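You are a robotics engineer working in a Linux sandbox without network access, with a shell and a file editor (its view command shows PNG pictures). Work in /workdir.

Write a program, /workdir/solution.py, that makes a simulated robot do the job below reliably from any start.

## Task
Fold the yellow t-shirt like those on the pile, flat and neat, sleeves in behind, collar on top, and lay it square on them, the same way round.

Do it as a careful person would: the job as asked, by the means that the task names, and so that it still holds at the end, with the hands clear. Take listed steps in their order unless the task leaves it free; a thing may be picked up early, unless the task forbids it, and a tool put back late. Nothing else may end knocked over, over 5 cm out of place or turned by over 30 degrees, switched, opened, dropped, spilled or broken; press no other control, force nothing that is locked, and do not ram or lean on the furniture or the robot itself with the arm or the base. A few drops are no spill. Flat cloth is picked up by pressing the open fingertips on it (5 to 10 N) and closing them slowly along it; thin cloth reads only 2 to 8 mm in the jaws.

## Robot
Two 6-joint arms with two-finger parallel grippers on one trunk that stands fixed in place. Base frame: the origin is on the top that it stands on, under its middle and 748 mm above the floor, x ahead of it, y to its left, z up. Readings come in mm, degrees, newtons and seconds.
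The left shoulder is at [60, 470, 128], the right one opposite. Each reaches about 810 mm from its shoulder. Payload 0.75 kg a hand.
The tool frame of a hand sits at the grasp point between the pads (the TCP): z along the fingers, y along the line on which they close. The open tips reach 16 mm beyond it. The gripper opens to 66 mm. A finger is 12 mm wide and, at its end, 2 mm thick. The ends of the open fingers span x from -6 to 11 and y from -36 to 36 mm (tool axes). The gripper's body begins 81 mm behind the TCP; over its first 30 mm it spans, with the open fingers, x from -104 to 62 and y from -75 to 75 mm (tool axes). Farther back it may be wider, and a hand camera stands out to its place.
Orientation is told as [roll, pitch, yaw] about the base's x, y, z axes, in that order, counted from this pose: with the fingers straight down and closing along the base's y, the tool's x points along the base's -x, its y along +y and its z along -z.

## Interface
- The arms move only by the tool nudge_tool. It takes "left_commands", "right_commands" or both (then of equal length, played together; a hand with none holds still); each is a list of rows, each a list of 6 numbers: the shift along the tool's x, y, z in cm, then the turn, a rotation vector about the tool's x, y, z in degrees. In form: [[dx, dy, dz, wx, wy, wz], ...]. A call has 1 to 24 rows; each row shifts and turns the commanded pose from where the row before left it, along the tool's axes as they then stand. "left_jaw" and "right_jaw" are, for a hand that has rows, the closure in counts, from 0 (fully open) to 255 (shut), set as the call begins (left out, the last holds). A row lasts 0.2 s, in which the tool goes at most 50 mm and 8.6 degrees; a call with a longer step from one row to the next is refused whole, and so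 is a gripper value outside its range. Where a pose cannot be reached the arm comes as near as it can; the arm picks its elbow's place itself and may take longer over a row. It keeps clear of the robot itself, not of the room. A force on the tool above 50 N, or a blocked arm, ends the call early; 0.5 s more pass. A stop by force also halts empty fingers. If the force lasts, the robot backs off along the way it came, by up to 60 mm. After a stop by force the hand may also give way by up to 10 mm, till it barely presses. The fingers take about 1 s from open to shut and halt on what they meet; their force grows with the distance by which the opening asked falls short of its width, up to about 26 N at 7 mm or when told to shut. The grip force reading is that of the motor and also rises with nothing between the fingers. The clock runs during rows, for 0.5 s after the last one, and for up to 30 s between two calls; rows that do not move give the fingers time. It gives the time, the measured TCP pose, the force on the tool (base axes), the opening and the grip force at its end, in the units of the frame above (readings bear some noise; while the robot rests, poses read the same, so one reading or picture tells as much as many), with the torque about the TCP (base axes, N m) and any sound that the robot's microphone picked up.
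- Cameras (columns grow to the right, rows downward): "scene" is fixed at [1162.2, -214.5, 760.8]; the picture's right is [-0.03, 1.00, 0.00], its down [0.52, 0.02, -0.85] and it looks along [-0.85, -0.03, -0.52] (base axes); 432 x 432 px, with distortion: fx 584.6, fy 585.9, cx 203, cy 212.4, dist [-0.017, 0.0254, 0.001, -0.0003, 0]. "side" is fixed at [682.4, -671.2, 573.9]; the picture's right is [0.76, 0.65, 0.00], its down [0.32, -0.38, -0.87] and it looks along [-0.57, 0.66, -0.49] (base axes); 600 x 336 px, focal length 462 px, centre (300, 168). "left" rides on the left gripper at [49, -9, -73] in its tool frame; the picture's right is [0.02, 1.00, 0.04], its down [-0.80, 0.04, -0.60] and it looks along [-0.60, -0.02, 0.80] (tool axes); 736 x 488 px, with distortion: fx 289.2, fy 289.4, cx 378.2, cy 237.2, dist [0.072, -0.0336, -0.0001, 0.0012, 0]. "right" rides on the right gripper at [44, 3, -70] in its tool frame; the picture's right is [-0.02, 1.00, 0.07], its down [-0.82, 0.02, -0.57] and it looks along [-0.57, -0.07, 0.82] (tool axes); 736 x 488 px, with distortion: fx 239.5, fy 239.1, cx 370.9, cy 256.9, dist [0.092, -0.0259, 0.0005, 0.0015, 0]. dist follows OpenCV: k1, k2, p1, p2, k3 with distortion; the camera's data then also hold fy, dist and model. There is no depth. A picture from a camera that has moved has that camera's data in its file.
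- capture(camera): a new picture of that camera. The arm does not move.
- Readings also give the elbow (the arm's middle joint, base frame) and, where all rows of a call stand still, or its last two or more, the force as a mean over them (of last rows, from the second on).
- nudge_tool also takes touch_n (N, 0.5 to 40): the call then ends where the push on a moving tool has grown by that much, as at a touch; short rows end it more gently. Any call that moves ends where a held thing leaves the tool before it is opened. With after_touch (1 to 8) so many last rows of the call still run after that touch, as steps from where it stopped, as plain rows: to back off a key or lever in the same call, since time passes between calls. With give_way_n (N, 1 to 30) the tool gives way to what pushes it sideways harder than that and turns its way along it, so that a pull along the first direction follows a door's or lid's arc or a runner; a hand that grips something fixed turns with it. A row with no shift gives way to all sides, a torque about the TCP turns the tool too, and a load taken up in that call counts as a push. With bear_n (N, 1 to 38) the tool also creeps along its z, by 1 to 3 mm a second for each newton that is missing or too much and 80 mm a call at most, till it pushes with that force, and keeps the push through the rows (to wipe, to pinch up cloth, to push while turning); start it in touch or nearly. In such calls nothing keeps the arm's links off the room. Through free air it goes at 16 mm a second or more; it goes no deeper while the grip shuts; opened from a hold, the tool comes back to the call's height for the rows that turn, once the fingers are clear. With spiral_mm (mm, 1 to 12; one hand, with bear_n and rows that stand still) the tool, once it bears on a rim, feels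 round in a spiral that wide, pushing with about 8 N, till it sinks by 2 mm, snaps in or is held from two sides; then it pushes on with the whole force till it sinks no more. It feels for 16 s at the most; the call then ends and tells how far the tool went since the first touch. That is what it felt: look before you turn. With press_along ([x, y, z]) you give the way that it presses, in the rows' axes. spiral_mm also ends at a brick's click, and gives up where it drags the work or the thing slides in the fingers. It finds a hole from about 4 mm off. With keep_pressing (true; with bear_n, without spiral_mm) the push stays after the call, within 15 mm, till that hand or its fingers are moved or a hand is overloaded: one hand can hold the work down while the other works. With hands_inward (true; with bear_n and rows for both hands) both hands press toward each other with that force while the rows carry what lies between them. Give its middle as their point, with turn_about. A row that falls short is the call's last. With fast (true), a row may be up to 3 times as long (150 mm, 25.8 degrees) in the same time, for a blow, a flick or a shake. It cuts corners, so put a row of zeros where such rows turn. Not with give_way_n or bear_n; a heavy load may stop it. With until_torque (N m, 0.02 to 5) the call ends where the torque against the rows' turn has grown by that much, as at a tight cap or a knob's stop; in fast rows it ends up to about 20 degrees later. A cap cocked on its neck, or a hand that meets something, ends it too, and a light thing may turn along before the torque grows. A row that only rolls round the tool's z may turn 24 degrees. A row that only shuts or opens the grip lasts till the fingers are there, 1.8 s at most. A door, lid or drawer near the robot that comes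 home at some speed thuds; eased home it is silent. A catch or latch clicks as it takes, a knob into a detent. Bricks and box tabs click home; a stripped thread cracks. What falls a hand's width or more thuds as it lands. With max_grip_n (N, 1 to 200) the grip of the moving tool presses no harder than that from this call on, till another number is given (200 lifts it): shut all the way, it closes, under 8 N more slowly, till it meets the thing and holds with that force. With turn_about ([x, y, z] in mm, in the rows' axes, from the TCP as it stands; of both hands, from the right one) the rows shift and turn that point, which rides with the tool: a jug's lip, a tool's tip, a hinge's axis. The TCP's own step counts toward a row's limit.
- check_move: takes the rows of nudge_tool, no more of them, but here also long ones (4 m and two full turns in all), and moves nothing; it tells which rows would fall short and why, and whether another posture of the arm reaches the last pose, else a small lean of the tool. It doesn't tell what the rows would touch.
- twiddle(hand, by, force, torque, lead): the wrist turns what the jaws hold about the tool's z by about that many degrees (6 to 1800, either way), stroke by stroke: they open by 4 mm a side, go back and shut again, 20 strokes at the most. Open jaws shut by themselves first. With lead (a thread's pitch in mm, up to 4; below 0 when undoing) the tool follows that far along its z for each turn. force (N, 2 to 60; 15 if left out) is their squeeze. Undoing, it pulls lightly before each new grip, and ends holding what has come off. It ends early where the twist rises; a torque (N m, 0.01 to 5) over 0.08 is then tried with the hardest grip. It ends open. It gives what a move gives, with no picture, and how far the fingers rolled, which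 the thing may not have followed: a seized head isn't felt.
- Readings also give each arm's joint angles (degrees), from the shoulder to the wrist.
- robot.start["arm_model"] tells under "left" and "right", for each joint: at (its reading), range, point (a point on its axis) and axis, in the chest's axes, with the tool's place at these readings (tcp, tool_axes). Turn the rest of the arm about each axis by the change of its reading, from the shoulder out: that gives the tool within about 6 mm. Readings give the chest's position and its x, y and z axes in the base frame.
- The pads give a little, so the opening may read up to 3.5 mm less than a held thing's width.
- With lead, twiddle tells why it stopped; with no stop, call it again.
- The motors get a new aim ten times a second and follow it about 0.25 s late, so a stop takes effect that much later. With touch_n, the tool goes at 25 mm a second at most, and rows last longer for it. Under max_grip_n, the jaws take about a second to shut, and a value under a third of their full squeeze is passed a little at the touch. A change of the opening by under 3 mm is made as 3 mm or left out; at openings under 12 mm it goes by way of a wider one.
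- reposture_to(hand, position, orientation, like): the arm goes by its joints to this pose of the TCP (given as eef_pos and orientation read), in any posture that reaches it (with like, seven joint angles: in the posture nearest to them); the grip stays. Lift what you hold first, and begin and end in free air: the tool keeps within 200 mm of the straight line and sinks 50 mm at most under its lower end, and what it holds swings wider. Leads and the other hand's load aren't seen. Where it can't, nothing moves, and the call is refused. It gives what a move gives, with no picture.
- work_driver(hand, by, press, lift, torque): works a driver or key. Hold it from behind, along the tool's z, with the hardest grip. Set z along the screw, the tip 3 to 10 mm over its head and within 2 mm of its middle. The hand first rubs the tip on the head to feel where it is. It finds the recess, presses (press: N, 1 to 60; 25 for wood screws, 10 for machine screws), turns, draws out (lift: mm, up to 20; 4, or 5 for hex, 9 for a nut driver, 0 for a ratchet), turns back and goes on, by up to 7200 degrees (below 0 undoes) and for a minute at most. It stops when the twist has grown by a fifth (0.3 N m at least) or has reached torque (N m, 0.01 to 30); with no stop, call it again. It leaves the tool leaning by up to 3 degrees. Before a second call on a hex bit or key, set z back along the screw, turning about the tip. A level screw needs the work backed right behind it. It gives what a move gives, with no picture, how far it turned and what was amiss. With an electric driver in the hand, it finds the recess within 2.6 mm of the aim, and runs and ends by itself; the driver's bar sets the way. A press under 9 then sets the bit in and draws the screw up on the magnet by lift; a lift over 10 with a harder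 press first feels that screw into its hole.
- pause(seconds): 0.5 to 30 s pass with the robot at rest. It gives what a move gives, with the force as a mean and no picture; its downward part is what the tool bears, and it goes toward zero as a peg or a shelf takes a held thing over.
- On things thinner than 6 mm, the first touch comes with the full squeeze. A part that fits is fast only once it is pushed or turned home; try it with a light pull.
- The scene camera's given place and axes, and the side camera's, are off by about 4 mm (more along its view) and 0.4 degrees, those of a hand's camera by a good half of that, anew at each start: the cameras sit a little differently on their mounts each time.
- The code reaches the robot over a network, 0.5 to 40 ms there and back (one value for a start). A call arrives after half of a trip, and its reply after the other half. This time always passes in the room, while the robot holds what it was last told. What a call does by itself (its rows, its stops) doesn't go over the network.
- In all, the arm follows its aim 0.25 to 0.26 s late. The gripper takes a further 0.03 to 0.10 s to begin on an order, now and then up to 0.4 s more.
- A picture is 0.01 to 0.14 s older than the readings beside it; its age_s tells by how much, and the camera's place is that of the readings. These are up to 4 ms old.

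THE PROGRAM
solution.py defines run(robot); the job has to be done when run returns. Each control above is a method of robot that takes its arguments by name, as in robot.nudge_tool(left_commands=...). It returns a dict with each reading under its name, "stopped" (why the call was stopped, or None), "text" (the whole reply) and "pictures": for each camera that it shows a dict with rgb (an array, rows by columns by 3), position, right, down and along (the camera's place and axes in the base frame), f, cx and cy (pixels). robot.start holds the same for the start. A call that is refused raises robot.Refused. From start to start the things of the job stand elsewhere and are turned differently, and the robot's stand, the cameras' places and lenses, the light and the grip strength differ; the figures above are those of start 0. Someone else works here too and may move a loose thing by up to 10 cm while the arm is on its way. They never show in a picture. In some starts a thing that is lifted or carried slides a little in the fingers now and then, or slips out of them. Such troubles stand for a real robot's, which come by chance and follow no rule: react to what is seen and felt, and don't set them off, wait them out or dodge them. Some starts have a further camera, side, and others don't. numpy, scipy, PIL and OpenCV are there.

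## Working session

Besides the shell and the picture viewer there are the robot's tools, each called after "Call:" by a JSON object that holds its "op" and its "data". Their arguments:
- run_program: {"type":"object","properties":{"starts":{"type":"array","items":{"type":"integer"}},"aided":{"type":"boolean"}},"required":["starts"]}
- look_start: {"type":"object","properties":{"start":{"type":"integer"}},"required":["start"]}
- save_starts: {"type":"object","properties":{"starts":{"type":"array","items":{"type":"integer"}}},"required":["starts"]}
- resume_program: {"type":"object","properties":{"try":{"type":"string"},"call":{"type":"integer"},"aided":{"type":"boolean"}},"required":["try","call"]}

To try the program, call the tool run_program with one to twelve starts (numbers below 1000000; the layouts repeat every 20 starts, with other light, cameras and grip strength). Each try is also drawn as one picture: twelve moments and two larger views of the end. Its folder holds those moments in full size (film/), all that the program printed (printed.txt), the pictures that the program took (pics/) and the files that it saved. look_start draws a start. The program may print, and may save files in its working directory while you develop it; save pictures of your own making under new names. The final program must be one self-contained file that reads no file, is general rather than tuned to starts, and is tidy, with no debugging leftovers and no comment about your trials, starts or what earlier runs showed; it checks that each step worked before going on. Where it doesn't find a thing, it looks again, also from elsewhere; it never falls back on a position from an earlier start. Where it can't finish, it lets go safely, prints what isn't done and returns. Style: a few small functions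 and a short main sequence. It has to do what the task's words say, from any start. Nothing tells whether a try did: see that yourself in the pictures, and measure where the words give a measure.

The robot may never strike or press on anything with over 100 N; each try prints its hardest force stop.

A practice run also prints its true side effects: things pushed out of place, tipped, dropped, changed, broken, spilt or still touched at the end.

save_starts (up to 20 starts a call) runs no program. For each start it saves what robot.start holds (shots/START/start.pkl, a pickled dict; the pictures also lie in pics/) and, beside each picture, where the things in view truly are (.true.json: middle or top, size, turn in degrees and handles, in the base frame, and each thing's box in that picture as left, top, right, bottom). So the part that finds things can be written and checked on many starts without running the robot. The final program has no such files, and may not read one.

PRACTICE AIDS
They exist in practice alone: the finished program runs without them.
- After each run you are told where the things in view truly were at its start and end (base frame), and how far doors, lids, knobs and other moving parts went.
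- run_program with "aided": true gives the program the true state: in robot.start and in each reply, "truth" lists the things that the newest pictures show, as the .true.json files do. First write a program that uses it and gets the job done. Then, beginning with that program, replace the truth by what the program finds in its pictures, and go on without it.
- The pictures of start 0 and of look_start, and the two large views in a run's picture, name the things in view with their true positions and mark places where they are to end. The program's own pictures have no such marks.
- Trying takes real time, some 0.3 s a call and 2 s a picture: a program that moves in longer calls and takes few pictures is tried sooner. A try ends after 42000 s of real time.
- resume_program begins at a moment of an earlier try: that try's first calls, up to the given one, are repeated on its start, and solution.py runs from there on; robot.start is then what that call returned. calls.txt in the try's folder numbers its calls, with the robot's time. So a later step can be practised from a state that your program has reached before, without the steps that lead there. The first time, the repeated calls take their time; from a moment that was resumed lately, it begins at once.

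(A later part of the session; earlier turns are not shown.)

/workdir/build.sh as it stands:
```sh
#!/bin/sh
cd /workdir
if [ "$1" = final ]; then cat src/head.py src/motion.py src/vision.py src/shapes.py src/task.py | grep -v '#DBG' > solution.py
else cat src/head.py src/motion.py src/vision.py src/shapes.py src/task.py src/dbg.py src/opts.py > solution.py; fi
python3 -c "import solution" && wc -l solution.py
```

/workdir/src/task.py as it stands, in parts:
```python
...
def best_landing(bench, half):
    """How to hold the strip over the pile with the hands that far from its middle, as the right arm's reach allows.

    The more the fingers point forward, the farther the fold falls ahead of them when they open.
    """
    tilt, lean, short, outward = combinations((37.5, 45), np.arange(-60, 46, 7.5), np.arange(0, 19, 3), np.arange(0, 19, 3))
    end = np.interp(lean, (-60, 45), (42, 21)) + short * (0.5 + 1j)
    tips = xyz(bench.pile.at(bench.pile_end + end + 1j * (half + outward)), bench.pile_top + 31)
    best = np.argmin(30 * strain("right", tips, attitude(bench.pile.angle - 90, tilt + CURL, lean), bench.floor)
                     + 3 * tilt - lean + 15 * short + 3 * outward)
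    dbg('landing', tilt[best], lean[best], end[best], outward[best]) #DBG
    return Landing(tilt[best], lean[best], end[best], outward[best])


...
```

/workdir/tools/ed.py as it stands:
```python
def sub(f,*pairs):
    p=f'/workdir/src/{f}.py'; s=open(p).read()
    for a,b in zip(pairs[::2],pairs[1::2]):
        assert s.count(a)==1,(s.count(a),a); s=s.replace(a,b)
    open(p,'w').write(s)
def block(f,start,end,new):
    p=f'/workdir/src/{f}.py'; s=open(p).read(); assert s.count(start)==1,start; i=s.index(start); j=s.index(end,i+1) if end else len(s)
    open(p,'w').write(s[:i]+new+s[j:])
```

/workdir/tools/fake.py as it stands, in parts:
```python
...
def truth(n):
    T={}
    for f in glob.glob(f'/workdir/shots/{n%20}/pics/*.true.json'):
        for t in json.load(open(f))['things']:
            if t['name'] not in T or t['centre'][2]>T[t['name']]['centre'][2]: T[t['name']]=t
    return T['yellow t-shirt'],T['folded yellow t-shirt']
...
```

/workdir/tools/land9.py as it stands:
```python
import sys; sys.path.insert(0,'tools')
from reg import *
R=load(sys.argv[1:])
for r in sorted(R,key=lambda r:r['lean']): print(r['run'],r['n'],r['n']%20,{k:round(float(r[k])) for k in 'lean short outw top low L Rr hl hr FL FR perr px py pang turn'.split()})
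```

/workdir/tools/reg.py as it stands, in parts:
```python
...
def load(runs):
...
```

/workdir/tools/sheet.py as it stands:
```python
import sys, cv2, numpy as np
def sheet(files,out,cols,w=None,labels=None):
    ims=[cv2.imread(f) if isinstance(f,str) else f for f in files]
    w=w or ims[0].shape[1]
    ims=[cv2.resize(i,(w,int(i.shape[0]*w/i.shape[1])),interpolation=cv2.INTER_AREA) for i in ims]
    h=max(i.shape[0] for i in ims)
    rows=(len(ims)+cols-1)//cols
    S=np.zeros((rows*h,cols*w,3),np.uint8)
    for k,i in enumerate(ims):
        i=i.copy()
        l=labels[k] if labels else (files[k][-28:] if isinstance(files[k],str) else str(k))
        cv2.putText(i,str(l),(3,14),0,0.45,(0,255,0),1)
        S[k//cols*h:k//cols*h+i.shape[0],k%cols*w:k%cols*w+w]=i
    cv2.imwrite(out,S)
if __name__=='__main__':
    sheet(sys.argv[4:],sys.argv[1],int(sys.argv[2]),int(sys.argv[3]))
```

```bash
cd /workdir && python3 tools/final.py 059; python3 tools/land9.py 059; grep -c "short by" runs/059*/log.txt; grep -h retreat runs/059*/log.txt | grep -v -e ' 35.0 ' -e ' 55.0 '; for n in 1457 1445; do echo == $n; sed -n '/^landing/,$p' runs/059_start$n/log.txt | cut -c1-250 | head -26; done
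```

```text
1419 size 181 x 195 vs pile +11 x +6 edges c +0 f +6 l +5 r +6 widths [175.  169.5 153. ] fill 0.86 
1428 size 172 x 201 vs pile +1 x +13 edges c +9 f +3 l -6 r +8 widths [169.5 162.  138.5] fill 0.83 
1438 size 173 x 201 vs pile +6 x +16 edges c +15 f +1 l +14 r -7 widths [169.5 159.  147.5] fill 0.81 
1441 size 171 x 189 vs pile +0 x +2 edges c +6 f -3 l -1 r +1 widths [169.  165.5 144.5] fill 0.88 
1445 size 193 x 211 vs pile +24 x +20 edges c +2 f +18 l +11 r +12 widths [167.  177.  138.5] fill 0.78 
1446 size 165 x 203 vs pile -7 x +15 edges c +9 f +6 l -4 r -3 widths [163.  161.  150.5] fill 0.87 
1457 size 179 x 203 vs pile +7 x +14 edges c +9 f +5 l -11 r +18 widths [176.5 176.  158.5] fill 0.85 
1459 size 194 x 207 vs pile +23 x +18 edges c +10 f +8 l +11 r +12 widths [177. 182. 143.] fill 0.79 
059 1445 5 {'lean': -60, 'short': 0, 'outw': 12, 'top': 2, 'low': -7, 'L': 96, 'Rr': 91, 'hl': 95, 'hr': -65, 'FL': 96, 'FR': 99, 'perr': -6, 'px': 495, 'py': 206, 'pang': 181, 'turn': -69}
059 1419 19 {'lean': -45, 'short': 0, 'outw': 15, 'top': -4, 'low': 4, 'L': 83, 'Rr': 91, 'hl': 32, 'hr': -34, 'FL': 90, 'FR': 90, 'perr': -3, 'px': 427, 'py': 275, 'pang': 171, 'turn': -92}
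059 1459 19 {'lean': -45, 'short': 0, 'outw': 18, 'top': 10, 'low': -2, 'L': 102, 'Rr': 83, 'hl': 8, 'hr': -71, 'FL': 96, 'FR': 98, 'perr': -3, 'px': 428, 'py': 275, 'pang': 172, 'turn': -91}
059 1438 18 {'lean': -22, 'short': 0, 'outw': 0, 'top': -2, 'low': -3, 'L': 75, 'Rr': 79, 'hl': 42, 'hr': -25, 'FL': 88, 'FR': 85, 'perr': 2, 'px': 164, 'py': 217, 'pang': 222, 'turn': -30}
059 1441 1 {'lean': -15, 'short': 0, 'outw': 0, 'top': 4, 'low': -5, 'L': 82, 'Rr': 76, 'hl': 17, 'hr': -42, 'FL': 84, 'FR': 86, 'perr': -5, 'px': 164, 'py': 199, 'pang': 222, 'turn': -31}
059 1428 8 {'lean': 22, 'short': 0, 'outw': 0, 'top': -9, 'low': 0, 'L': 73, 'Rr': 91, 'hl': 8, 'hr': -9, 'FL': 77, 'FR': 93, 'perr': 4, 'px': 158, 'py': 185, 'pang': 208, 'turn': -33}
059 1457 17 {'lean': 22, 'short': 0, 'outw': 0, 'top': -7, 'low': -3, 'L': 79, 'Rr': 93, 'hl': 19, 'hr': -18, 'FL': 78, 'FR': 104, 'perr': 7, 'px': 209, 'py': 152, 'pang': 209, 'turn': -26}
059 1446 6 {'lean': 45, 'short': 0, 'outw': 0, 'top': -1, 'low': 1, 'L': 82, 'Rr': 84, 'hl': 16, 'hr': 4, 'FL': 80, 'FR': 83, 'perr': -2, 'px': 247, 'py': 170, 'pang': 162, 'turn': -78}
runs/059_start1419/log.txt:0
runs/059_start1428/log.txt:0
runs/059_start1438/log.txt:0
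runs/059_start1441/log.txt:0
runs/059_start1445/log.txt:0
runs/059_start1446/log.txt:0
runs/059_start1457/log.txt:0
runs/059_start1459/log.txt:0
retreat left 33.0 [[ 0.   1.7  7.2 12.2 16.7 20.6] [ 2.6  8.2 13.3 18.  22.1 25.6]]
retreat left 44.0 [[ 0.   0.   3.1  8.8 13.9 18.3] [ 0.   0.1  6.  11.4 16.3 20.5]]
== 1457
landing 37.5 22.5 (26,0) 0
left leans [[0 37 0] [0 60 -15] [0 60 -37] [0 60 -22] [0 60 0] [0 60 0] [0 60 0] [0 60 0] [0 52 0] [0 37 0]] strain 0.00
right leans [[0 37 0] [0 60 0] [0 60 0] [0 60 -7] [0 60 0] [0 60 0] [0 60 0] [0 60 0] [0 60 7] [0 60 15]] strain 0.00
travel [20 30 30 28 38 38 28 38 38 36 46 46]
[640] t208.6 l [ 256 -165   85] e [  1   4 -11] 2 Fz -1.0 w 66.0 | r [ 338 -237  166] e [-1 -2  0] 1 Fz -0.9 w 66.0 | 
[642] t210.0 l [ 257 -178   48] e [  2   4 -11] 1 Fz 0.6 w 66.0 | r [ 330 -220   48] e [3 0 3] 1 Fz 1.5 w 66.0 | 
close look 0.06 {left:[(257,-178) -30.0 37.5] right:[(330,-220) -210.0 37.5]}
[659] t212.4 l [ 257 -178  -11] e [ 2 -2 13] 2 Fz 10.5 w 63.0 | r [ 330 -220   -5] e [4 1 7] 1 Fz 12.0 w 63.5 | 
miss 2.5
[671] t213.6 l [ 258 -177   38] e [ -1   8 -33] 3 Fz -1.7 w 63.0 | r [ 329 -222   38] e [-1 -2 -9] 1 Fz -2.6 w 63.0 | 
[688] t215.9 l [ 258 -177   38] e [ -1   8 -32] 3 Fz -2.5 w 63.0 | r [ 329 -222   38] e [-1 -2 -8] 1 Fz -3.0 w 63.0 | 
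[704] t217.6 l [ 258 -177  -11] e [ 3 -4 12] 2 Fz 12.3 w 63.0 | r [ 329 -222   -5] e [6 0 7] 1 Fz 8.3 w 63.0 | 
[715] t218.3 l [ 258 -177  -11] e [ 3 -4 12] 2 Fz 14.1 w 63.0 | r [ 329 -222   -7] e [6 0 9] 1 Fz 12.4 w 63.0 | 
[770] t222.1 l [ 258 -177  -11] e [ 4 -3 12] 2 Fz 12.9 w 7.0 | r [ 329 -222   -7] e [5 2 9] 1 Fz 12.0 w 6.0 | 
[842] t227.6 l [247 -80 267] e [  4   0 -17] 2 Fz 0.3 w 6.2 | r [ 319 -137  267] e [ 0  3 -8] 2 Fz 0.6 w 5.8 | 
[883] t230.9 l [106 139 242] e [-1  3 -4] 1 Fz 0.9 w 6.2 | r [154  61 242] e [-4  0 -1] 1 Fz 0.6 w 5.5 | 
   T {own_corners:[[176.0 109.0 84.0] [141.0 111.0 74.0] [150.0 69.0 123.0] [148.0 108.0 122.0]] neck:[132.0 74.0 79.0] top_z:261.0}
[939] t234.3 l [249 221  78] e [-2  3 -2] 1 Fz 0.7 w 6.2 | r [297 144  78] e [-7  3 -4] 1 Fz 1.3 w 5.8 | 
   T {own_corners:[[181.0 114.0 60.0] [145.0 127.0 74.0] [192.0 100.0 86.0] [176.0 133.0 80.0]] neck:[138.0 112.0 65.0] top_z:107.0}
[959] t235.8 l [249 221  83] e [-3  5 -7] 1 Fz -1.5 w 38.2 | r [297 144 102] e [  1  -2 -18] 2 Fz -2.1 w 37.8 | 
retreat left 55.0 [[0. 0. 0. 0. 0. 0.] [0. 0. 0. 0. 0. 0.]]
retreat right 55.0 [[0. 0. 0. 0. 0. 0.] [0. 0. 0. 0. 0. 0.]]
[975] t237.5 l [231 250 167] e [ -3   3 -10] 1 Fz -2.6 w 38.2 | r [328 107 168] e [  2   0 -19] 2 Fz -1.8 w 37.8 | 
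[979] t242.5 l [216 145 271] e [-2  2 -4] 1 Fz -2.3 w 66.0 | r [ 330 -520  280] e [ 5  1 -1] 1 Fz 2.1 w 65.8 | 
END {centre:[(-2,-2)] corners:[(94,-90) (84,78) (-76,78) (-78,-83)] own_corners:[(48,16) (74,-15) (48,33) (45,-3)] neck:[(87,-6)]} 52 0.26 pile (5,-4) 20
[984] t247.4 l [171 154 107] e [ 1  1 -1] 1 Fz 0.9 w 66.0 | r [ 330 -520  280] e [ 5  1 -1] 1 Fz 1.4 w 65.8 | 
== 1445
landing 37.5 -60.0 (42,0) 12
left leans [[0 45 -7] [0 60 -30] [0 60 -45] [0 60 -22] [0 60 0] [0 60 7] [0 60 15] [0 60 22] [0 60 30] [0 52 37]] strain 0.00
right leans [[0 45 0] [0 60 -15] [0 52 -30] [0 60 -30] [0 60 -22] [0 60 -22] [0 60 -22] [0 60 -30] [0 60 -37] [0 60 -60]] strain 0.00
travel [9 19 36 17 27 44 17 27 72 25 35 80]
[591] t201.6 l [ 333 -111   90] e [ 3  4 -4] 1 Fz 0.6 w 66.0 | r [ 410 -226  186] e [ 0 -1  1] 1 Fz -1.9 w 65.5 | 
[592] t203.5 l [ 308 -146   46] e [ 3  3 -5] 1 Fz 1.8 w 66.0 | r [ 392 -171   46] e [3 0 3] 0 Fz 0.8 w 65.5 | 
close look 0.02 {left:[(308,-146) -16.5 37.5] right:[(392,-171) -196.5 37.5]}
[605] t206.0 l [ 308 -146  -14] e [ 4 -1 12] 2 Fz 11.2 w 63.0 | r [ 392 -171   -9] e [4 0 9] 1 Fz 12.2 w 63.9 | 
miss 0.62
[614] t207.2 l [ 308 -146   36] e [  1   7 -29] 3 Fz -2.5 w 63.0 | r [ 392 -172   36] e [ -1  -3 -12] 2 Fz -2.1 w 64.2 | 
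[616] t209.5 l [ 308 -146   36] e [  1   7 -29] 3 Fz -2.8 w 63.0 | r [ 392 -172   36] e [ -1  -3 -12] 2 Fz -2.2 w 64.2 | 
[624] t211.0 l [ 308 -146  -14] e [ 5 -1 12] 2 Fz 14.6 w 63.0 | r [ 392 -172   -9] e [ 4 -1  8] 1 Fz 8.6 w 64.2 | 
[629] t211.7 l [ 308 -146  -11] e [ 5 -1 10] 2 Fz 12.7 w 63.0 | r [ 392 -172  -11] e [ 4 -1 10] 1 Fz 12.6 w 64.2 | 
[680] t215.7 l [ 308 -146  -11] e [ 5 -1 10] 2 Fz 8.7 w 6.8 | r [ 392 -172  -11] e [ 5  2 11] 1 Fz 14.0 w 7.8 | 
[755] t221.0 l [328 -48 270] e [  0  -3 -16] 2 Fz 0.0 w 6.1 | r [ 408 -101  270] e [ 0 -2 -1] 1 Fz -1.8 w 7.2 | 
[806] t224.9 l [398 266 246] e [-1  2  4] 1 Fz 1.0 w 5.2 | r [404 170 246] e [-2  1 -2] 1 Fz 0.5 w 7.0 | 
   T {own_corners:[[430.0 136.0 70.0] [410.0 269.0 73.0] [395.0 208.0 130.0] [399.0 238.0 137.0]] neck:[385.0 222.0 98.0] top_z:271.0}
[862] t228.4 l [546 245  82] e [0 3 4] 0 Fz 1.2 w 5.2 | r [553 149  82] e [-3  2 -4] 1 Fz 3.5 w 6.8 | 
   T {own_corners:[[452.0 106.0 62.0] [416.0 266.0 61.0] [452.0 194.0 66.0] [467.0 222.0 63.0]] neck:[421.0 206.0 58.0] top_z:107.0}
[884] t229.8 l [546 245  98] e [ -1   4 -11] 2 Fz -2.9 w 38.1 | r [553 149 113] e [  2  -1 -28] 2 Fz -2.7 w 37.8 | 
retreat left 55.0 [[0. 0. 0. 0. 0. 0.] [0. 0. 0. 0. 0. 0.]]
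retreat right 55.0 [[0. 0. 0. 0. 0. 0.] [0. 0. 0. 0. 0. 0.]]
[899] t231.5 l [523 287 164] e [ -1   2 -10] 1 Fz -3.3 w 38.2 | r [532 100 167] e [  2   0 -27] 2 Fz -2.6 w 37.8 | 
[902] t237.3 l [406 258 327] e [ 3 -1 -7] 1 Fz -2.3 w 66.0 | r [ 346 -505  277] e [ 1  0 -2] 1 Fz 1.7 w 65.8 | 
[903] t238.2 l [403 261 334] e [ 1 -1 -4] 1 Fz -3.5 w 66.0 | r [ 330 -520  280] e [ 1 -1 -2] 0 Fz 2.0 w 65.8 | 
END {centre:[(-9,-7)] corners:[(74,-97) (57,94) (-92,64) (-78,-75)] own_corners:[(49,93) (81,-64) (47,5) (32,-23)] neck:[(77,-5)]} 44 0.26 pile (3,-6) 15
```

View /workdir/view/b.png

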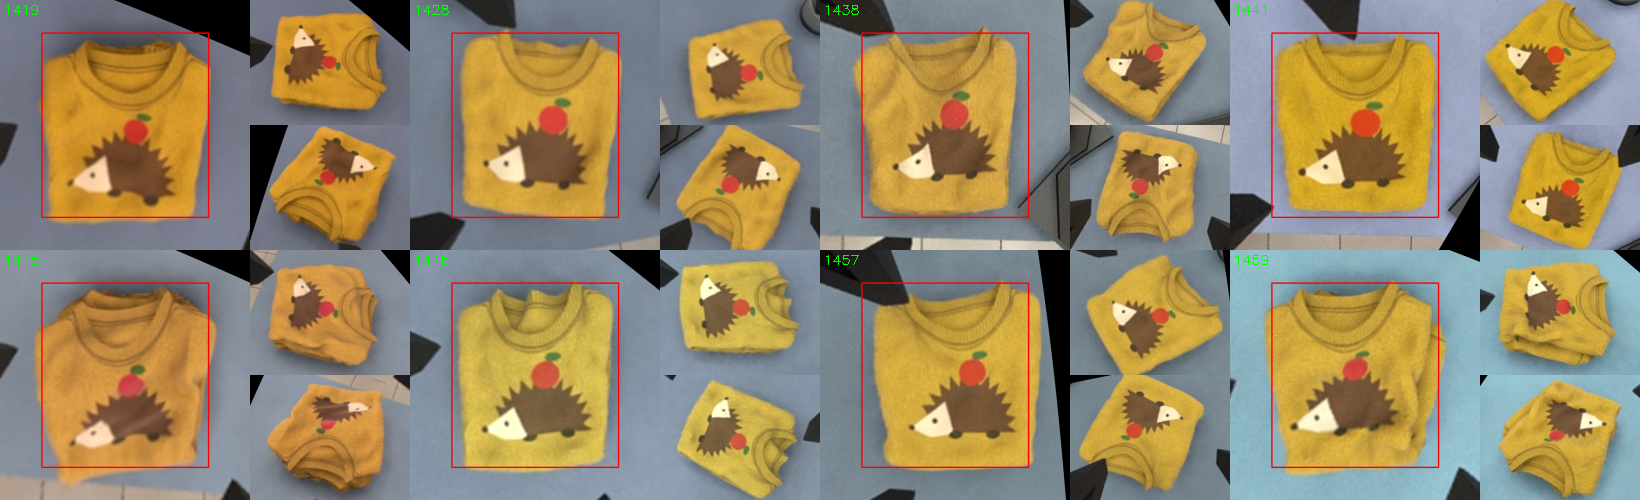

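```bash
cd /workdir && for n in 1459 1419; do echo == $n; grep -e '^edges 2' -e '^strip' runs/059_start$n/log.txt; sed -n '/^landing/,/^END/p' runs/059_start$n/log.txt | grep -v -e retreat -e travel | cut -c1-200; done; python3 - <<'E'
import sys,glob,cv2,json,numpy as np
sys.path.insert(0,'tools')
from sheet import sheet
from fake import truth
ims=[];L=[]
for n in (1459,1445,1419):
    d=f'runs/059_start{n}'; c=np.array(truth(n)[1]['centre'])+[-20,0,70]
    fs=sorted(glob.glob(d+'/pics/*scene.png'))
    ims.append(cv2.resize(cv2.imread(sorted(glob.glob(d+'/plan*shirt.png'))[-1])[:,25:515],(300,300))); L.append(str(n))
    for f in fs[2:6]:
        k=json.load(open(f[:-4]+'.json')); q=np.array([k['right'],k['down'],k['along']])@(c-k['position']); u,v=q[:2]/q[2]*k['f']+[k['cx'],k['cy']]
        M=np.array([[1.6,0,150-1.6*u],[0,1.6,150-1.6*v]]); ims.append(cv2.warpAffine(cv2.imread(f),M,(300,300),flags=cv2.INTER_CUBIC)); L.append(f[-13:-4])
sheet(ims,'view/a.png',5,300,L)
E
```

```text
== 1459
edges 2 (261,1) [79.5 77.5 78.5] [62.5 68.5 79.5]
strip -6.5 -9.5 -6.5 -0.88
landing 37.5 -45.0 (39,0) 18
left leans [[0 52 -7] [0 52 -30] [0 52 -22] [0 60 -15] [0 60 7] [0 60 7] [0 60 15] [0 60 15] [0 60 22] [0 60 30]] strain 0.00
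right leans [[0 52 -15] [0 52 -30] [0 52 -45] [0 60 -37] [0 60 -30] [0 60 -30] [0 60 -45] [0 60 -52] [0 60 -45] [0 60 -45]] strain 0.00
[605] t197.6 l [284 -34 185] e [-2  2 -1] 1 Fz -0.9 w 65.4 | r [ 387 -140  152] e [1 0 1] 1 Fz -1.7 w 65.7 | 
[607] t199.5 l [249 -75  52] e [ 0 -1  3] 0 Fz 1.7 w 65.4 | r [343 -77  52] e [3 2 5] 1 Fz 1.8 w 65.7 | 
close look 0.02 {left:[(249,-75) -1.29 37.5] right:[(343,-77) -181.3 37.5]}
[622] t201.9 l [249 -75  -6] e [ 2 -3  9] 1 Fz 8.1 w 62.6 | r [343 -77  -4] e [ 4  2 10] 1 Fz 9.3 w 63.2 | 
[631] t202.6 l [249 -75  -9] e [ 2 -4 13] 2 Fz 10.7 w 62.6 | r [343 -77  -5] e [ 4  2 12] 1 Fz 10.3 w 63.2 | 
miss 3.3
[643] t203.8 l [249 -72  42] e [ -1   3 -20] 2 Fz -2.6 w 62.3 | r [343 -80  42] e [  0  -2 -13] 2 Fz -1.9 w 62.9 | 
[646] t206.1 l [249 -72  42] e [ -1   2 -19] 2 Fz -2.6 w 62.3 | r [343 -80  42] e [  0  -2 -13] 2 Fz -2.5 w 62.9 | 
[655] t207.7 l [249 -72  -5] e [ 1 -4  9] 1 Fz 8.6 w 62.6 | r [343 -80  -3] e [ 4  3 10] 1 Fz 8.0 w 62.9 | 
[663] t208.4 l [249 -72  -9] e [ 1 -5 12] 1 Fz 10.3 w 62.6 | r [343 -80  -6] e [ 4  3 12] 1 Fz 15.1 w 62.9 | 
[788] t215.6 l [249 -72  -9] e [ 4 -5 12] 2 Fz 10.6 w 7.4 | r [343 -80  -6] e [ 4  3 12] 1 Fz 12.9 w 6.5 | 
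[860] t220.9 l [253  28 274] e [ 1 -2 -8] 1 Fz 1.4 w 7.1 | r [348 -13 274] e [-3  2  1] 1 Fz -1.5 w 5.9 | 
[919] t225.2 l [341 358 249] e [-3 -1 -1] 1 Fz 1.7 w 7.1 | r [331 256 249] e [ 0  1 -6] 1 Fz 1.4 w 5.6 | 
   T {own_corners:[[354.0 291.0 77.0] [362.0 360.0 65.0] [320.0 271.0 147.0] [344.0 337.0 122.0]] neck:[322.0 320.0 93.0] top_z:265.0}
[970] t228.6 l [485 305  85] e [-5 -2 -3] 1 Fz 2.3 w 6.8 | r [476 203  85] e [-1  1 -1] 1 Fz 2.3 w 5.6 | 
   T {own_corners:[[364.0 275.0 67.0] [378.0 351.0 68.0] [388.0 231.0 88.0] [381.0 305.0 76.0]] neck:[350.0 278.0 62.0] top_z:102.0}
[995] t229.9 l [485 305  97] e [ -3  -2 -12] 2 Fz -1.6 w 37.8 | r [476 203 117] e [  3  -1 -22] 2 Fz -2.2 w 38.4 | 
[1012] t231.7 l [476 354 160] e [ -3  -1 -14] 2 Fz -3.4 w 37.8 | r [452 157 176] e [  1   2 -22] 2 Fz -3.0 w 38.4 | 
[1016] t237.8 l [372 309 339] e [  1   0 -10] 1 Fz -2.4 w 66.0 | r [ 353 -505  276] e [ 2  1 -1] 1 Fz 1.9 w 66.0 | 
[1016] t238.8 l [369 310 349] e [  1   0 -10] 1 Fz -2.1 w 66.0 | r [ 330 -520  280] e [1 0 0] 1 Fz 1.3 w 66.0 | 
END {centre:[(-8,1)] corners:[(67,100) (-83,66) (-78,-76) (76,-83)] own_corners:[(64,7) (62,-70) (34,46) (51,-24)] neck:[(79,8)]} 47 0.25 pile (-0,-3) 17
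== 1419
edges 2 (262,-1) [76.5 77.5 80.5] [75.5 77.5 82.5]
strip -3.5 -2.5 -3.5 -0.06
landing 37.5 -45.0 (39,0) 15
left leans [[0 52 -7] [0 52 -30] [0 52 -22] [0 60 -7] [0 60 7] [0 60 7] [0 60 15] [0 60 15] [0 60 22] [0 60 30]] strain 0.00
right leans [[0 52 -7] [0 52 -22] [0 52 -37] [0 60 -37] [0 60 -30] [0 60 -30] [0 60 -45] [0 60 -52] [0 60 -45] [0 60 -45]] strain 0.00
[615] t216.5 l [289 -40 185] e [-1  1  5] 0 Fz 0.3 w 66.0 | r [ 388 -147  164] e [ 0 -2  1] 1 Fz -2.0 w 65.3 | 
[616] t218.4 l [255 -81  52] e [0 0 7] 0 Fz 0.8 w 66.0 | r [346 -85  52] e [0 0 4] 1 Fz 1.0 w 65.3 | 
close look 0.01 {left:[(255,-81) -2.3 37.5] right:[(346,-85) -182.3 37.5]}
[628] t220.9 l [255 -81  -6] e [ 1 -1 10] 1 Fz 4.7 w 63.4 | r [346 -85  -4] e [2 1 9] 1 Fz 7.3 w 61.4 | 
[636] t221.6 l [255 -81 -13] e [ 2 -2 17] 1 Fz 11.0 w 63.4 | r [346 -85  -7] e [ 2  1 12] 1 Fz 12.7 w 61.4 | 
miss 1.38
[647] t223.3 l [255 -80  42] e [ -1   3 -14] 2 Fz -2.7 w 63.0 | r [346 -86  42] e [ -2  -3 -15] 2 Fz -2.5 w 64.4 | 
[649] t225.6 l [255 -80  42] e [ -1   3 -14] 2 Fz -1.2 w 63.0 | r [346 -86  42] e [ -2  -3 -15] 2 Fz -1.8 w 64.4 | 
[657] t227.2 l [255 -80  -6] e [ 0 -2 11] 1 Fz 4.1 w 63.0 | r [346 -86  -4] e [2 0 9] 1 Fz 6.9 w 64.4 | 
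[664] t227.9 l [255 -80 -13] e [ 1 -3 17] 1 Fz 9.5 w 63.4 | r [346 -86  -7] e [ 2  0 12] 1 Fz 14.0 w 64.4 | 
[671] t228.7 l [255 -80 -15] e [ 1 -4 19] 2 Fz 11.8 w 63.4 | r [346 -86  -6] e [ 2  0 11] 1 Fz 12.4 w 64.4 | 
[735] t232.6 l [255 -80 -15] e [ 4 -5 19] 2 Fz 11.7 w 6.9 | r [346 -86  -6] e [ 2  2 10] 1 Fz 13.2 w 6.9 | 
[813] t238.0 l [260  21 276] e [ 1 -1 -3] 1 Fz 0.1 w 6.6 | r [351 -20 276] e [-7  2 -1] 1 Fz -1.6 w 6.3 | 
[873] t242.5 l [340 355 251] e [-3 -3  5] 1 Fz 0.3 w 6.3 | r [330 256 251] e [-6  2 -7] 1 Fz 1.2 w 5.9 | 
   T {own_corners:[[351.0 270.0 77.0] [346.0 335.0 72.0] [315.0 275.0 164.0] [349.0 354.0 152.0]] neck:[325.0 340.0 113.0] top_z:275.0}
[923] t245.9 l [485 305  87] e [-5 -4  2] 1 Fz 0.9 w 6.3 | r [475 206  87] e [-6  1 -3] 1 Fz 0.9 w 5.9 | 
   T {own_corners:[[360.0 250.0 66.0] [346.0 322.0 78.0] [402.0 234.0 82.0] [410.0 319.0 74.0]] neck:[354.0 290.0 82.0] top_z:110.0}
[945] t247.4 l [485 305  98] e [-2 -3 -8] 2 Fz -2.6 w 38.3 | r [475 206 119] e [  1  -3 -26] 2 Fz -1.9 w 38.0 | 
[961] t249.1 l [476 354 162] e [ 0 -2 -9] 2 Fz -2.3 w 38.3 | r [451 161 178] e [ -1   1 -24] 2 Fz -1.9 w 38.0 | 
[965] t255.4 l [376 308 330] e [ 4  1 -5] 1 Fz -2.6 w 66.0 | r [ 376 -492  273] e [ 2 -1  0] 1 Fz 1.6 w 66.0 | 
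[966] t256.5 l [368 310 351] e [ 3  2 -4] 1 Fz -2.2 w 66.0 | r [ 330 -520  280] e [ 2  0 -1] 0 Fz 2.3 w 66.0 | 
END {centre:[(-9,2)] corners:[(72,84) (-80,78) (-80,-75) (68,-89)] own_corners:[(64,32) (89,-37) (20,42) (25,-44)] neck:[(78,-7)]} 47 0.24 pile (0,-3) 17
```

View /workdir/view/a.png

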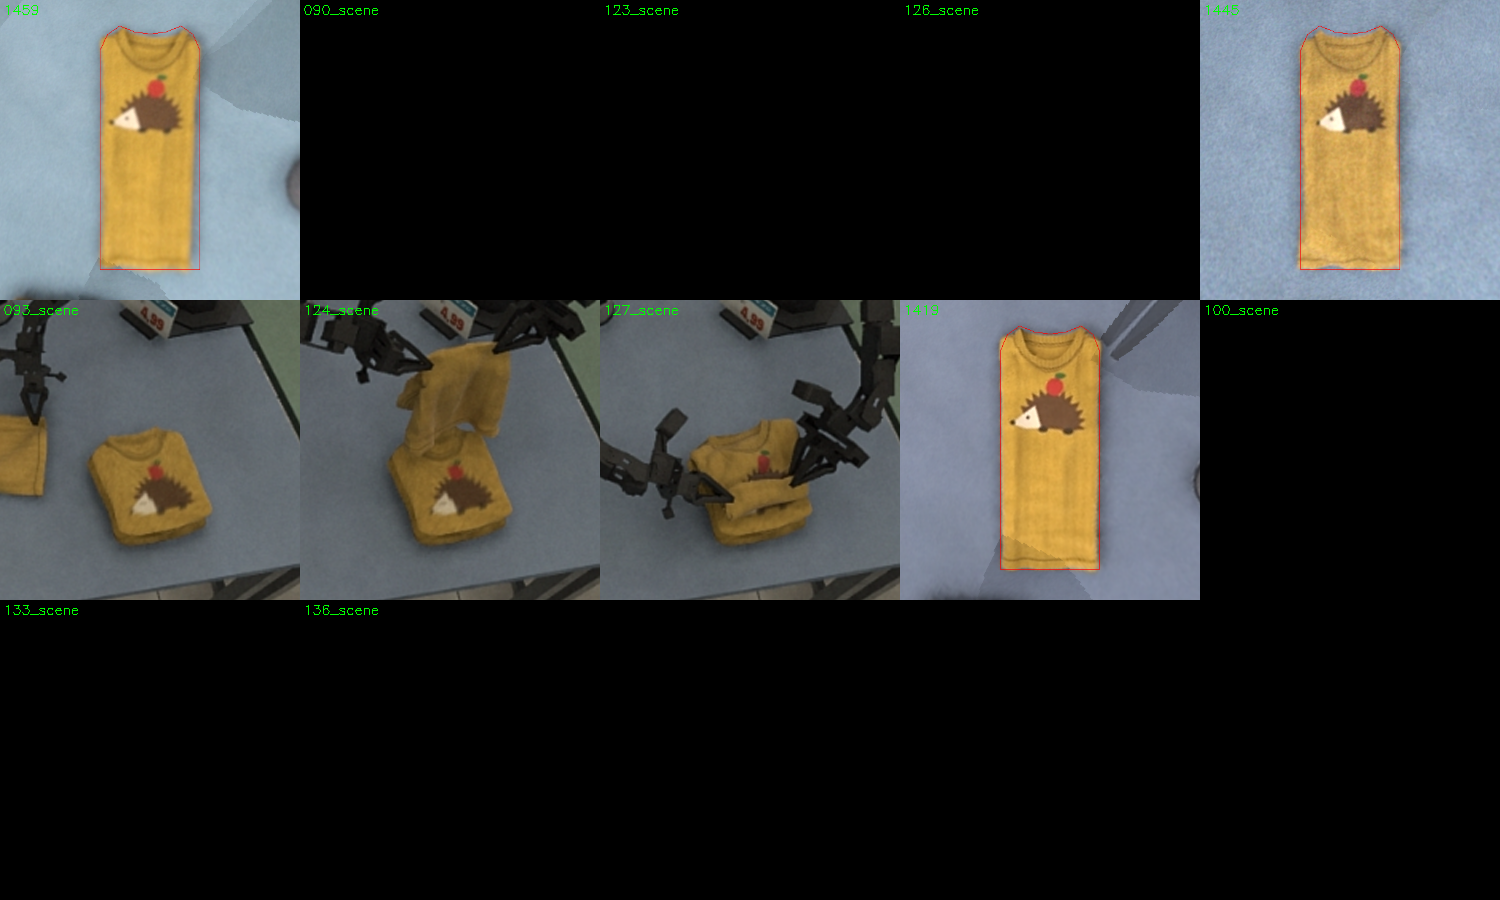

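```bash
cd /workdir && python3 - <<'E'
exec(open('tools/ed.py').read())
sub('task',"np.interp(lean, (-60, 45), (42, 21))","np.interp(lean, (-60, -37.5, 45), (47, 36, 21))",
"+ 3 * tilt - lean + 15 * short + 3 * outward)","+ 3 * tilt - lean + short * (2 + short / 2) + outward * (2 + outward / 4))")
E
./build.sh; OMP_NUM_THREADS=1 python3 tools/fake.py 5 19 12 3 | grep -v sticks; grep landing /tmp/fake{5,19,12,3}/log.txt
```

```text
1105 solution.py
5 clock 268.4 cpu 14
19 clock 245.4 cpu 14
12 clock 253.9 cpu 13
3 clock 273.7 cpu 14
/tmp/fake5/log.txt:landing 37.5 -60.0 (47,0) 0
/tmp/fake19/log.txt:landing 37.5 -45.0 (41,3) 3
/tmp/fake12/log.txt:landing 37.5 -37.5 (36,0) 0
/tmp/fake3/log.txt:landing 37.5 -22.5 (33,0) 0
```

Call:
{"op": "run_program", "data": {"starts": [1445,1459,1305,1219,1465,1479,1485,1499,1472,1463], "aided": true}}

```text
start 1445: the program ran to its end; ended at 284 s after 122 calls; force stops 0; side effects: none; picture: runs/060_start1445/film.png
truly, at the start (base frame, mm): yellow t-shirt middle [419.0, -193.0, -3.0], its own corners (two of the hem, then the upper outer ends) [[228.0, -34.0, -4.0], [209.0, -333.0, -4.0], [435.0, -291.0, 16.0], [540.0, 23.0, -4.0]], the middle of its top edge [599.0, -213.0, -4.0], 98% lying open; folded yellow t-shirt middle [498.0, 200.0, 45.0], turned 91.0 degrees; folded yellow t-shirt middle [497.0, 192.0, 24.0], turned 92.0 degrees; folded yellow t-shirt middle [502.0, 200.0, 4.0], turned 89.0 degrees; price stand middle [112.0, 328.0, 50.0], turned 26.0 degrees
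truly, at the end (base frame, mm): yellow t-shirt middle [501.0, 202.0, 67.0], its own corners (two of the hem, then the upper outer ends) [[426.0, 165.0, 65.0], [415.0, 250.0, 60.0], [436.0, 190.0, 65.0], [469.0, 234.0, 63.0]], the middle of its top edge [400.0, 206.0, 56.0], 27% lying open; price stand middle [112.0, 328.0, 50.0], turned 26.0 degrees; folded yellow t-shirt middle [498.0, 200.0, 45.0], turned 91.0 degrees; folded yellow t-shirt middle [497.0, 192.0, 24.0], turned 92.0 degrees; folded yellow t-shirt middle [502.0, 200.0, 4.0], turned 89.0 degrees

start 1459: the program ran to its end; ended at 282 s after 128 calls; force stops 0; side effects: none; picture: runs/060_start1459/film.png
truly, at the start (base frame, mm): yellow t-shirt middle [439.0, -103.0, 2.0], its own corners (two of the hem, then the upper outer ends) [[241.0, 56.0, 1.0], [232.0, -245.0, 1.0], [520.0, -334.0, 3.0], [552.0, 122.0, 2.0]], the middle of its top edge [617.0, -113.0, 1.0], 100% lying open; folded yellow t-shirt middle [427.0, 272.0, 50.0], turned 81.0 degrees; folded yellow t-shirt middle [425.0, 267.0, 30.0], turned 82.0 degrees; folded yellow t-shirt middle [432.0, 272.0, 9.0], turned 80.0 degrees
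truly, at the end (base frame, mm): yellow t-shirt middle [437.0, 265.0, 74.0], its own corners (two of the hem, then the upper outer ends) [[355.0, 251.0, 68.0], [379.0, 348.0, 69.0], [398.0, 231.0, 78.0], [410.0, 304.0, 65.0]], the middle of its top edge [330.0, 271.0, 62.0], 29% lying open; price stand middle [197.0, 441.0, 55.0], turned 92.0 degrees; folded yellow t-shirt middle [427.0, 272.0, 50.0], turned 81.0 degrees; folded yellow t-shirt middle [425.0, 267.0, 30.0], turned 82.0 degrees; folded yellow t-shirt middle [432.0, 272.0, 9.0], turned 80.0 degrees

start 1305: the program ran to its end; ended at 303 s after 129 calls; force stops 0; side effects: none; picture: runs/060_start1305/film.png
truly, at the start (base frame, mm): yellow t-shirt middle [419.0, -193.0, -3.0], its own corners (two of the hem, then the upper outer ends) [[228.0, -34.0, -4.0], [209.0, -333.0, -4.0], [435.0, -291.0, 16.0], [540.0, 23.0, -4.0]], the middle of its top edge [599.0, -213.0, -4.0], 98% lying open; folded yellow t-shirt middle [498.0, 200.0, 45.0], turned 91.0 degrees; folded yellow t-shirt middle [497.0, 192.0, 24.0], turned 92.0 degrees; folded yellow t-shirt middle [502.0, 200.0, 4.0], turned 89.0 degrees; price stand middle [112.0, 328.0, 50.0], turned 26.0 degrees
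truly, at the end (base frame, mm): yellow t-shirt middle [506.0, 200.0, 69.0], its own corners (two of the hem, then the upper outer ends) [[436.0, 142.0, 58.0], [427.0, 254.0, 59.0], [463.0, 174.0, 63.0], [478.0, 227.0, 60.0]], the middle of its top edge [400.0, 197.0, 57.0], 28% lying open; price stand middle [112.0, 328.0, 50.0], turned 26.0 degrees; folded yellow t-shirt middle [498.0, 200.0, 45.0], turned 91.0 degrees; folded yellow t-shirt middle [497.0, 192.0, 24.0], turned 92.0 degrees; folded yellow t-shirt middle [502.0, 200.0, 4.0], turned 89.0 degrees

start 1219: the program ran to its end; ended at 286 s after 129 calls; force stops 0; side effects: none; picture: runs/060_start1219/film.png
truly, at the start (base frame, mm): yellow t-shirt middle [439.0, -103.0, 2.0], its own corners (two of the hem, then the upper outer ends) [[241.0, 56.0, 1.0], [232.0, -245.0, 1.0], [520.0, -334.0, 3.0], [552.0, 122.0, 2.0]], the middle of its top edge [617.0, -113.0, 1.0], 100% lying open; folded yellow t-shirt middle [427.0, 272.0, 50.0], turned 81.0 degrees; folded yellow t-shirt middle [425.0, 267.0, 30.0], turned 82.0 degrees; folded yellow t-shirt middle [432.0, 272.0, 9.0], turned 80.0 degrees
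truly, at the end (base frame, mm): yellow t-shirt middle [433.0, 259.0, 77.0], its own corners (two of the hem, then the upper outer ends) [[353.0, 260.0, 69.0], [381.0, 331.0, 65.0], [421.0, 280.0, 74.0], [412.0, 261.0, 82.0]], the middle of its top edge [335.0, 273.0, 64.0], 24% lying open; price stand middle [197.0, 441.0, 55.0], turned 92.0 degrees; folded yellow t-shirt middle [424.0, 267.0, 50.0], turned 80.0 degrees; folded yellow t-shirt middle [425.0, 267.0, 30.0], turned 82.0 degrees; folded yellow t-shirt middle [432.0, 272.0, 9.0], turned 80.0 degrees

start 1465: the program ran to its end; ended at 299 s after 132 calls; force stops 0; side effects: none; picture: runs/060_start1465/film.png
truly, at the start (base frame, mm): yellow t-shirt middle [420.0, -193.0, -3.0], its own corners (two of the hem, then the upper outer ends) [[228.0, -34.0, -4.0], [209.0, -333.0, -4.0], [435.0, -291.0, 16.0], [540.0, 23.0, -4.0]], the middle of its top edge [599.0, -213.0, -4.0], 98% lying open; folded yellow t-shirt middle [498.0, 201.0, 45.0], turned 91.0 degrees; folded yellow t-shirt middle [497.0, 193.0, 24.0], turned 92.0 degrees; folded yellow t-shirt middle [502.0, 200.0, 4.0], turned 89.0 degrees; price stand middle [112.0, 328.0, 50.0], turned 26.0 degrees
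truly, at the end (base frame, mm): yellow t-shirt middle [517.0, 195.0, 69.0], its own corners (two of the hem, then the upper outer ends) [[428.0, 161.0, 57.0], [431.0, 223.0, 66.0], [489.0, 146.0, 73.0], [491.0, 246.0, 65.0]], the middle of its top edge [416.0, 197.0, 57.0], 26% lying open; price stand middle [112.0, 328.0, 50.0], turned 26.0 degrees; folded yellow t-shirt middle [498.0, 201.0, 45.0], turned 91.0 degrees; folded yellow t-shirt middle [497.0, 193.0, 24.0], turned 92.0 degrees; folded yellow t-shirt middle [502.0, 200.0, 4.0], turned 89.0 degrees

start 1479: the program ran to its end; ended at 286 s after 128 calls; force stops 0; side effects: none; picture: runs/060_start1479/film.png
truly, at the start (base frame, mm): yellow t-shirt middle [439.0, -103.0, 2.0], its own corners (two of the hem, then the upper outer ends) [[241.0, 56.0, 1.0], [232.0, -245.0, 1.0], [520.0, -334.0, 3.0], [552.0, 122.0, 2.0]], the middle of its top edge [617.0, -113.0, 1.0], 100% lying open; folded yellow t-shirt middle [427.0, 272.0, 50.0], turned 81.0 degrees; folded yellow t-shirt middle [425.0, 267.0, 30.0], turned 82.0 degrees; folded yellow t-shirt middle [432.0, 272.0, 9.0], turned 80.0 degrees; price stand middle [197.0, 441.0, 55.0], turned 92.0 degrees
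truly, at the end (base frame, mm): yellow t-shirt middle [431.0, 261.0, 75.0], its own corners (two of the hem, then the upper outer ends) [[346.0, 258.0, 69.0], [366.0, 299.0, 65.0], [395.0, 214.0, 82.0], [395.0, 307.0, 71.0]], the middle of its top edge [329.0, 266.0, 62.0], 25% lying open; price stand middle [197.0, 441.0, 55.0], turned 92.0 degrees; folded yellow t-shirt middle [427.0, 272.0, 50.0], turned 81.0 degrees; folded yellow t-shirt middle [425.0, 267.0, 30.0], turned 82.0 degrees; folded yellow t-shirt middle [432.0, 272.0, 9.0], turned 80.0 degrees

start 1485: the program ran to its end; ended at 292 s after 129 calls; force stops 0; side effects: none; picture: runs/060_start1485/film.png
truly, at the start (base frame, mm): yellow t-shirt middle [420.0, -193.0, -3.0], its own corners (two of the hem, then the upper outer ends) [[228.0, -34.0, -4.0], [209.0, -333.0, -4.0], [435.0, -291.0, 16.0], [540.0, 23.0, -4.0]], the middle of its top edge [599.0, -213.0, -4.0], 98% lying open; folded yellow t-shirt middle [498.0, 201.0, 45.0], turned 91.0 degrees; folded yellow t-shirt middle [497.0, 193.0, 24.0], turned 92.0 degrees; folded yellow t-shirt middle [502.0, 200.0, 4.0], turned 89.0 degrees; price stand middle [112.0, 328.0, 50.0], turned 26.0 degrees
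truly, at the end (base frame, mm): yellow t-shirt middle [508.0, 199.0, 70.0], its own corners (two of the hem, then the upper outer ends) [[425.0, 174.0, 62.0], [424.0, 216.0, 68.0], [477.0, 162.0, 79.0], [488.0, 255.0, 68.0]], the middle of its top edge [410.0, 197.0, 56.0], 25% lying open; price stand middle [112.0, 328.0, 50.0], turned 26.0 degrees; folded yellow t-shirt middle [498.0, 201.0, 45.0], turned 91.0 degrees; folded yellow t-shirt middle [497.0, 193.0, 24.0], turned 92.0 degrees; folded yellow t-shirt middle [502.0, 200.0, 4.0], turned 89.0 degrees

start 1499: the program ran to its end; ended at 282 s after 129 calls; force stops 0; side effects: none; picture: runs/060_start1499/film.png
truly, at the start (base frame, mm): yellow t-shirt middle [439.0, -103.0, 2.0], its own corners (two of the hem, then the upper outer ends) [[241.0, 56.0, 1.0], [232.0, -245.0, 1.0], [520.0, -334.0, 3.0], [552.0, 122.0, 2.0]], the middle of its top edge [617.0, -113.0, 1.0], 100% lying open; folded yellow t-shirt middle [427.0, 272.0, 50.0], turned 81.0 degrees; folded yellow t-shirt middle [425.0, 267.0, 30.0], turned 82.0 degrees; folded yellow t-shirt middle [432.0, 273.0, 9.0], turned 80.0 degrees; price stand middle [197.0, 441.0, 55.0], turned 92.0 degrees
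truly, at the end (base frame, mm): yellow t-shirt middle [429.0, 268.0, 73.0], its own corners (two of the hem, then the upper outer ends) [[346.0, 260.0, 70.0], [348.0, 323.0, 71.0], [379.0, 241.0, 85.0], [394.0, 312.0, 71.0]], the middle of its top edge [332.0, 276.0, 63.0], 27% lying open; price stand middle [197.0, 441.0, 55.0], turned 92.0 degrees; folded yellow t-shirt middle [427.0, 272.0, 50.0], turned 81.0 degrees; folded yellow t-shirt middle [425.0, 267.0, 30.0], turned 82.0 degrees; folded yellow t-shirt middle [432.0, 273.0, 9.0], turned 80.0 degrees

start 1472: the program ran to its end; ended at 316 s after 140 calls; force stops 0; side effects: none; picture: runs/060_start1472/film.png
truly, at the start (base frame, mm): yellow t-shirt middle [408.0, -163.0, -6.0], its own corners (two of the hem, then the upper outer ends) [[188.0, -36.0, -8.0], [222.0, -335.0, -7.0], [525.0, -357.0, -3.0], [484.0, 76.0, -7.0]], the middle of its top edge [587.0, -145.0, -8.0], 100% lying open; folded yellow t-shirt middle [376.0, 230.0, 41.0], turned 102.0 degrees; folded yellow t-shirt middle [376.0, 222.0, 21.0], turned 103.0 degrees; folded yellow t-shirt middle [380.0, 229.0, 1.0], turned 101.0 degrees
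truly, at the end (base frame, mm): yellow t-shirt middle [383.0, 239.0, 68.0], its own corners (two of the hem, then the upper outer ends) [[314.0, 206.0, 62.0], [311.0, 231.0, 60.0], [359.0, 211.0, 72.0], [344.0, 295.0, 61.0]], the middle of its top edge [279.0, 200.0, 59.0], 25% lying open; folded yellow t-shirt middle [376.0, 230.0, 41.0], turned 102.0 degrees; folded yellow t-shirt middle [376.0, 222.0, 21.0], turned 103.0 degrees; folded yellow t-shirt middle [380.0, 229.0, 1.0], turned 101.0 degrees

start 1463: the program ran to its end; ended at 317 s after 139 calls; force stops 0; side effects: none; picture: runs/060_start1463/film.png
truly, at the start (base frame, mm): yellow t-shirt middle [398.0, -200.0, -2.0], its own corners (two of the hem, then the upper outer ends) [[205.0, -37.0, -3.0], [185.0, -337.0, -3.0], [486.0, -435.0, -2.0], [508.0, 21.0, 7.0]], the middle of its top edge [575.0, -209.0, -3.0], 100% lying open; folded yellow t-shirt middle [408.0, 197.0, 46.0], turned 96.0 degrees; folded yellow t-shirt middle [408.0, 188.0, 26.0], turned 97.0 degrees; folded yellow t-shirt middle [412.0, 195.0, 5.0], turned 95.0 degrees; price stand middle [94.0, 330.0, 51.0], turned 21.0 degrees
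truly, at the end (base frame, mm): yellow t-shirt middle [407.0, 203.0, 69.0], its own corners (two of the hem, then the upper outer ends) [[332.0, 141.0, 60.0], [328.0, 231.0, 62.0], [348.0, 164.0, 75.0], [367.0, 213.0, 68.0]], the middle of its top edge [322.0, 189.0, 58.0], 26% lying open; folded yellow t-shirt middle [408.0, 197.0, 46.0], turned 96.0 degrees; folded yellow t-shirt middle [408.0, 188.0, 26.0], turned 97.0 degrees; price stand middle [94.0, 330.0, 51.0], turned 21.0 degrees; folded yellow t-shirt middle [412.0, 195.0, 5.0], turned 95.0 degrees
```

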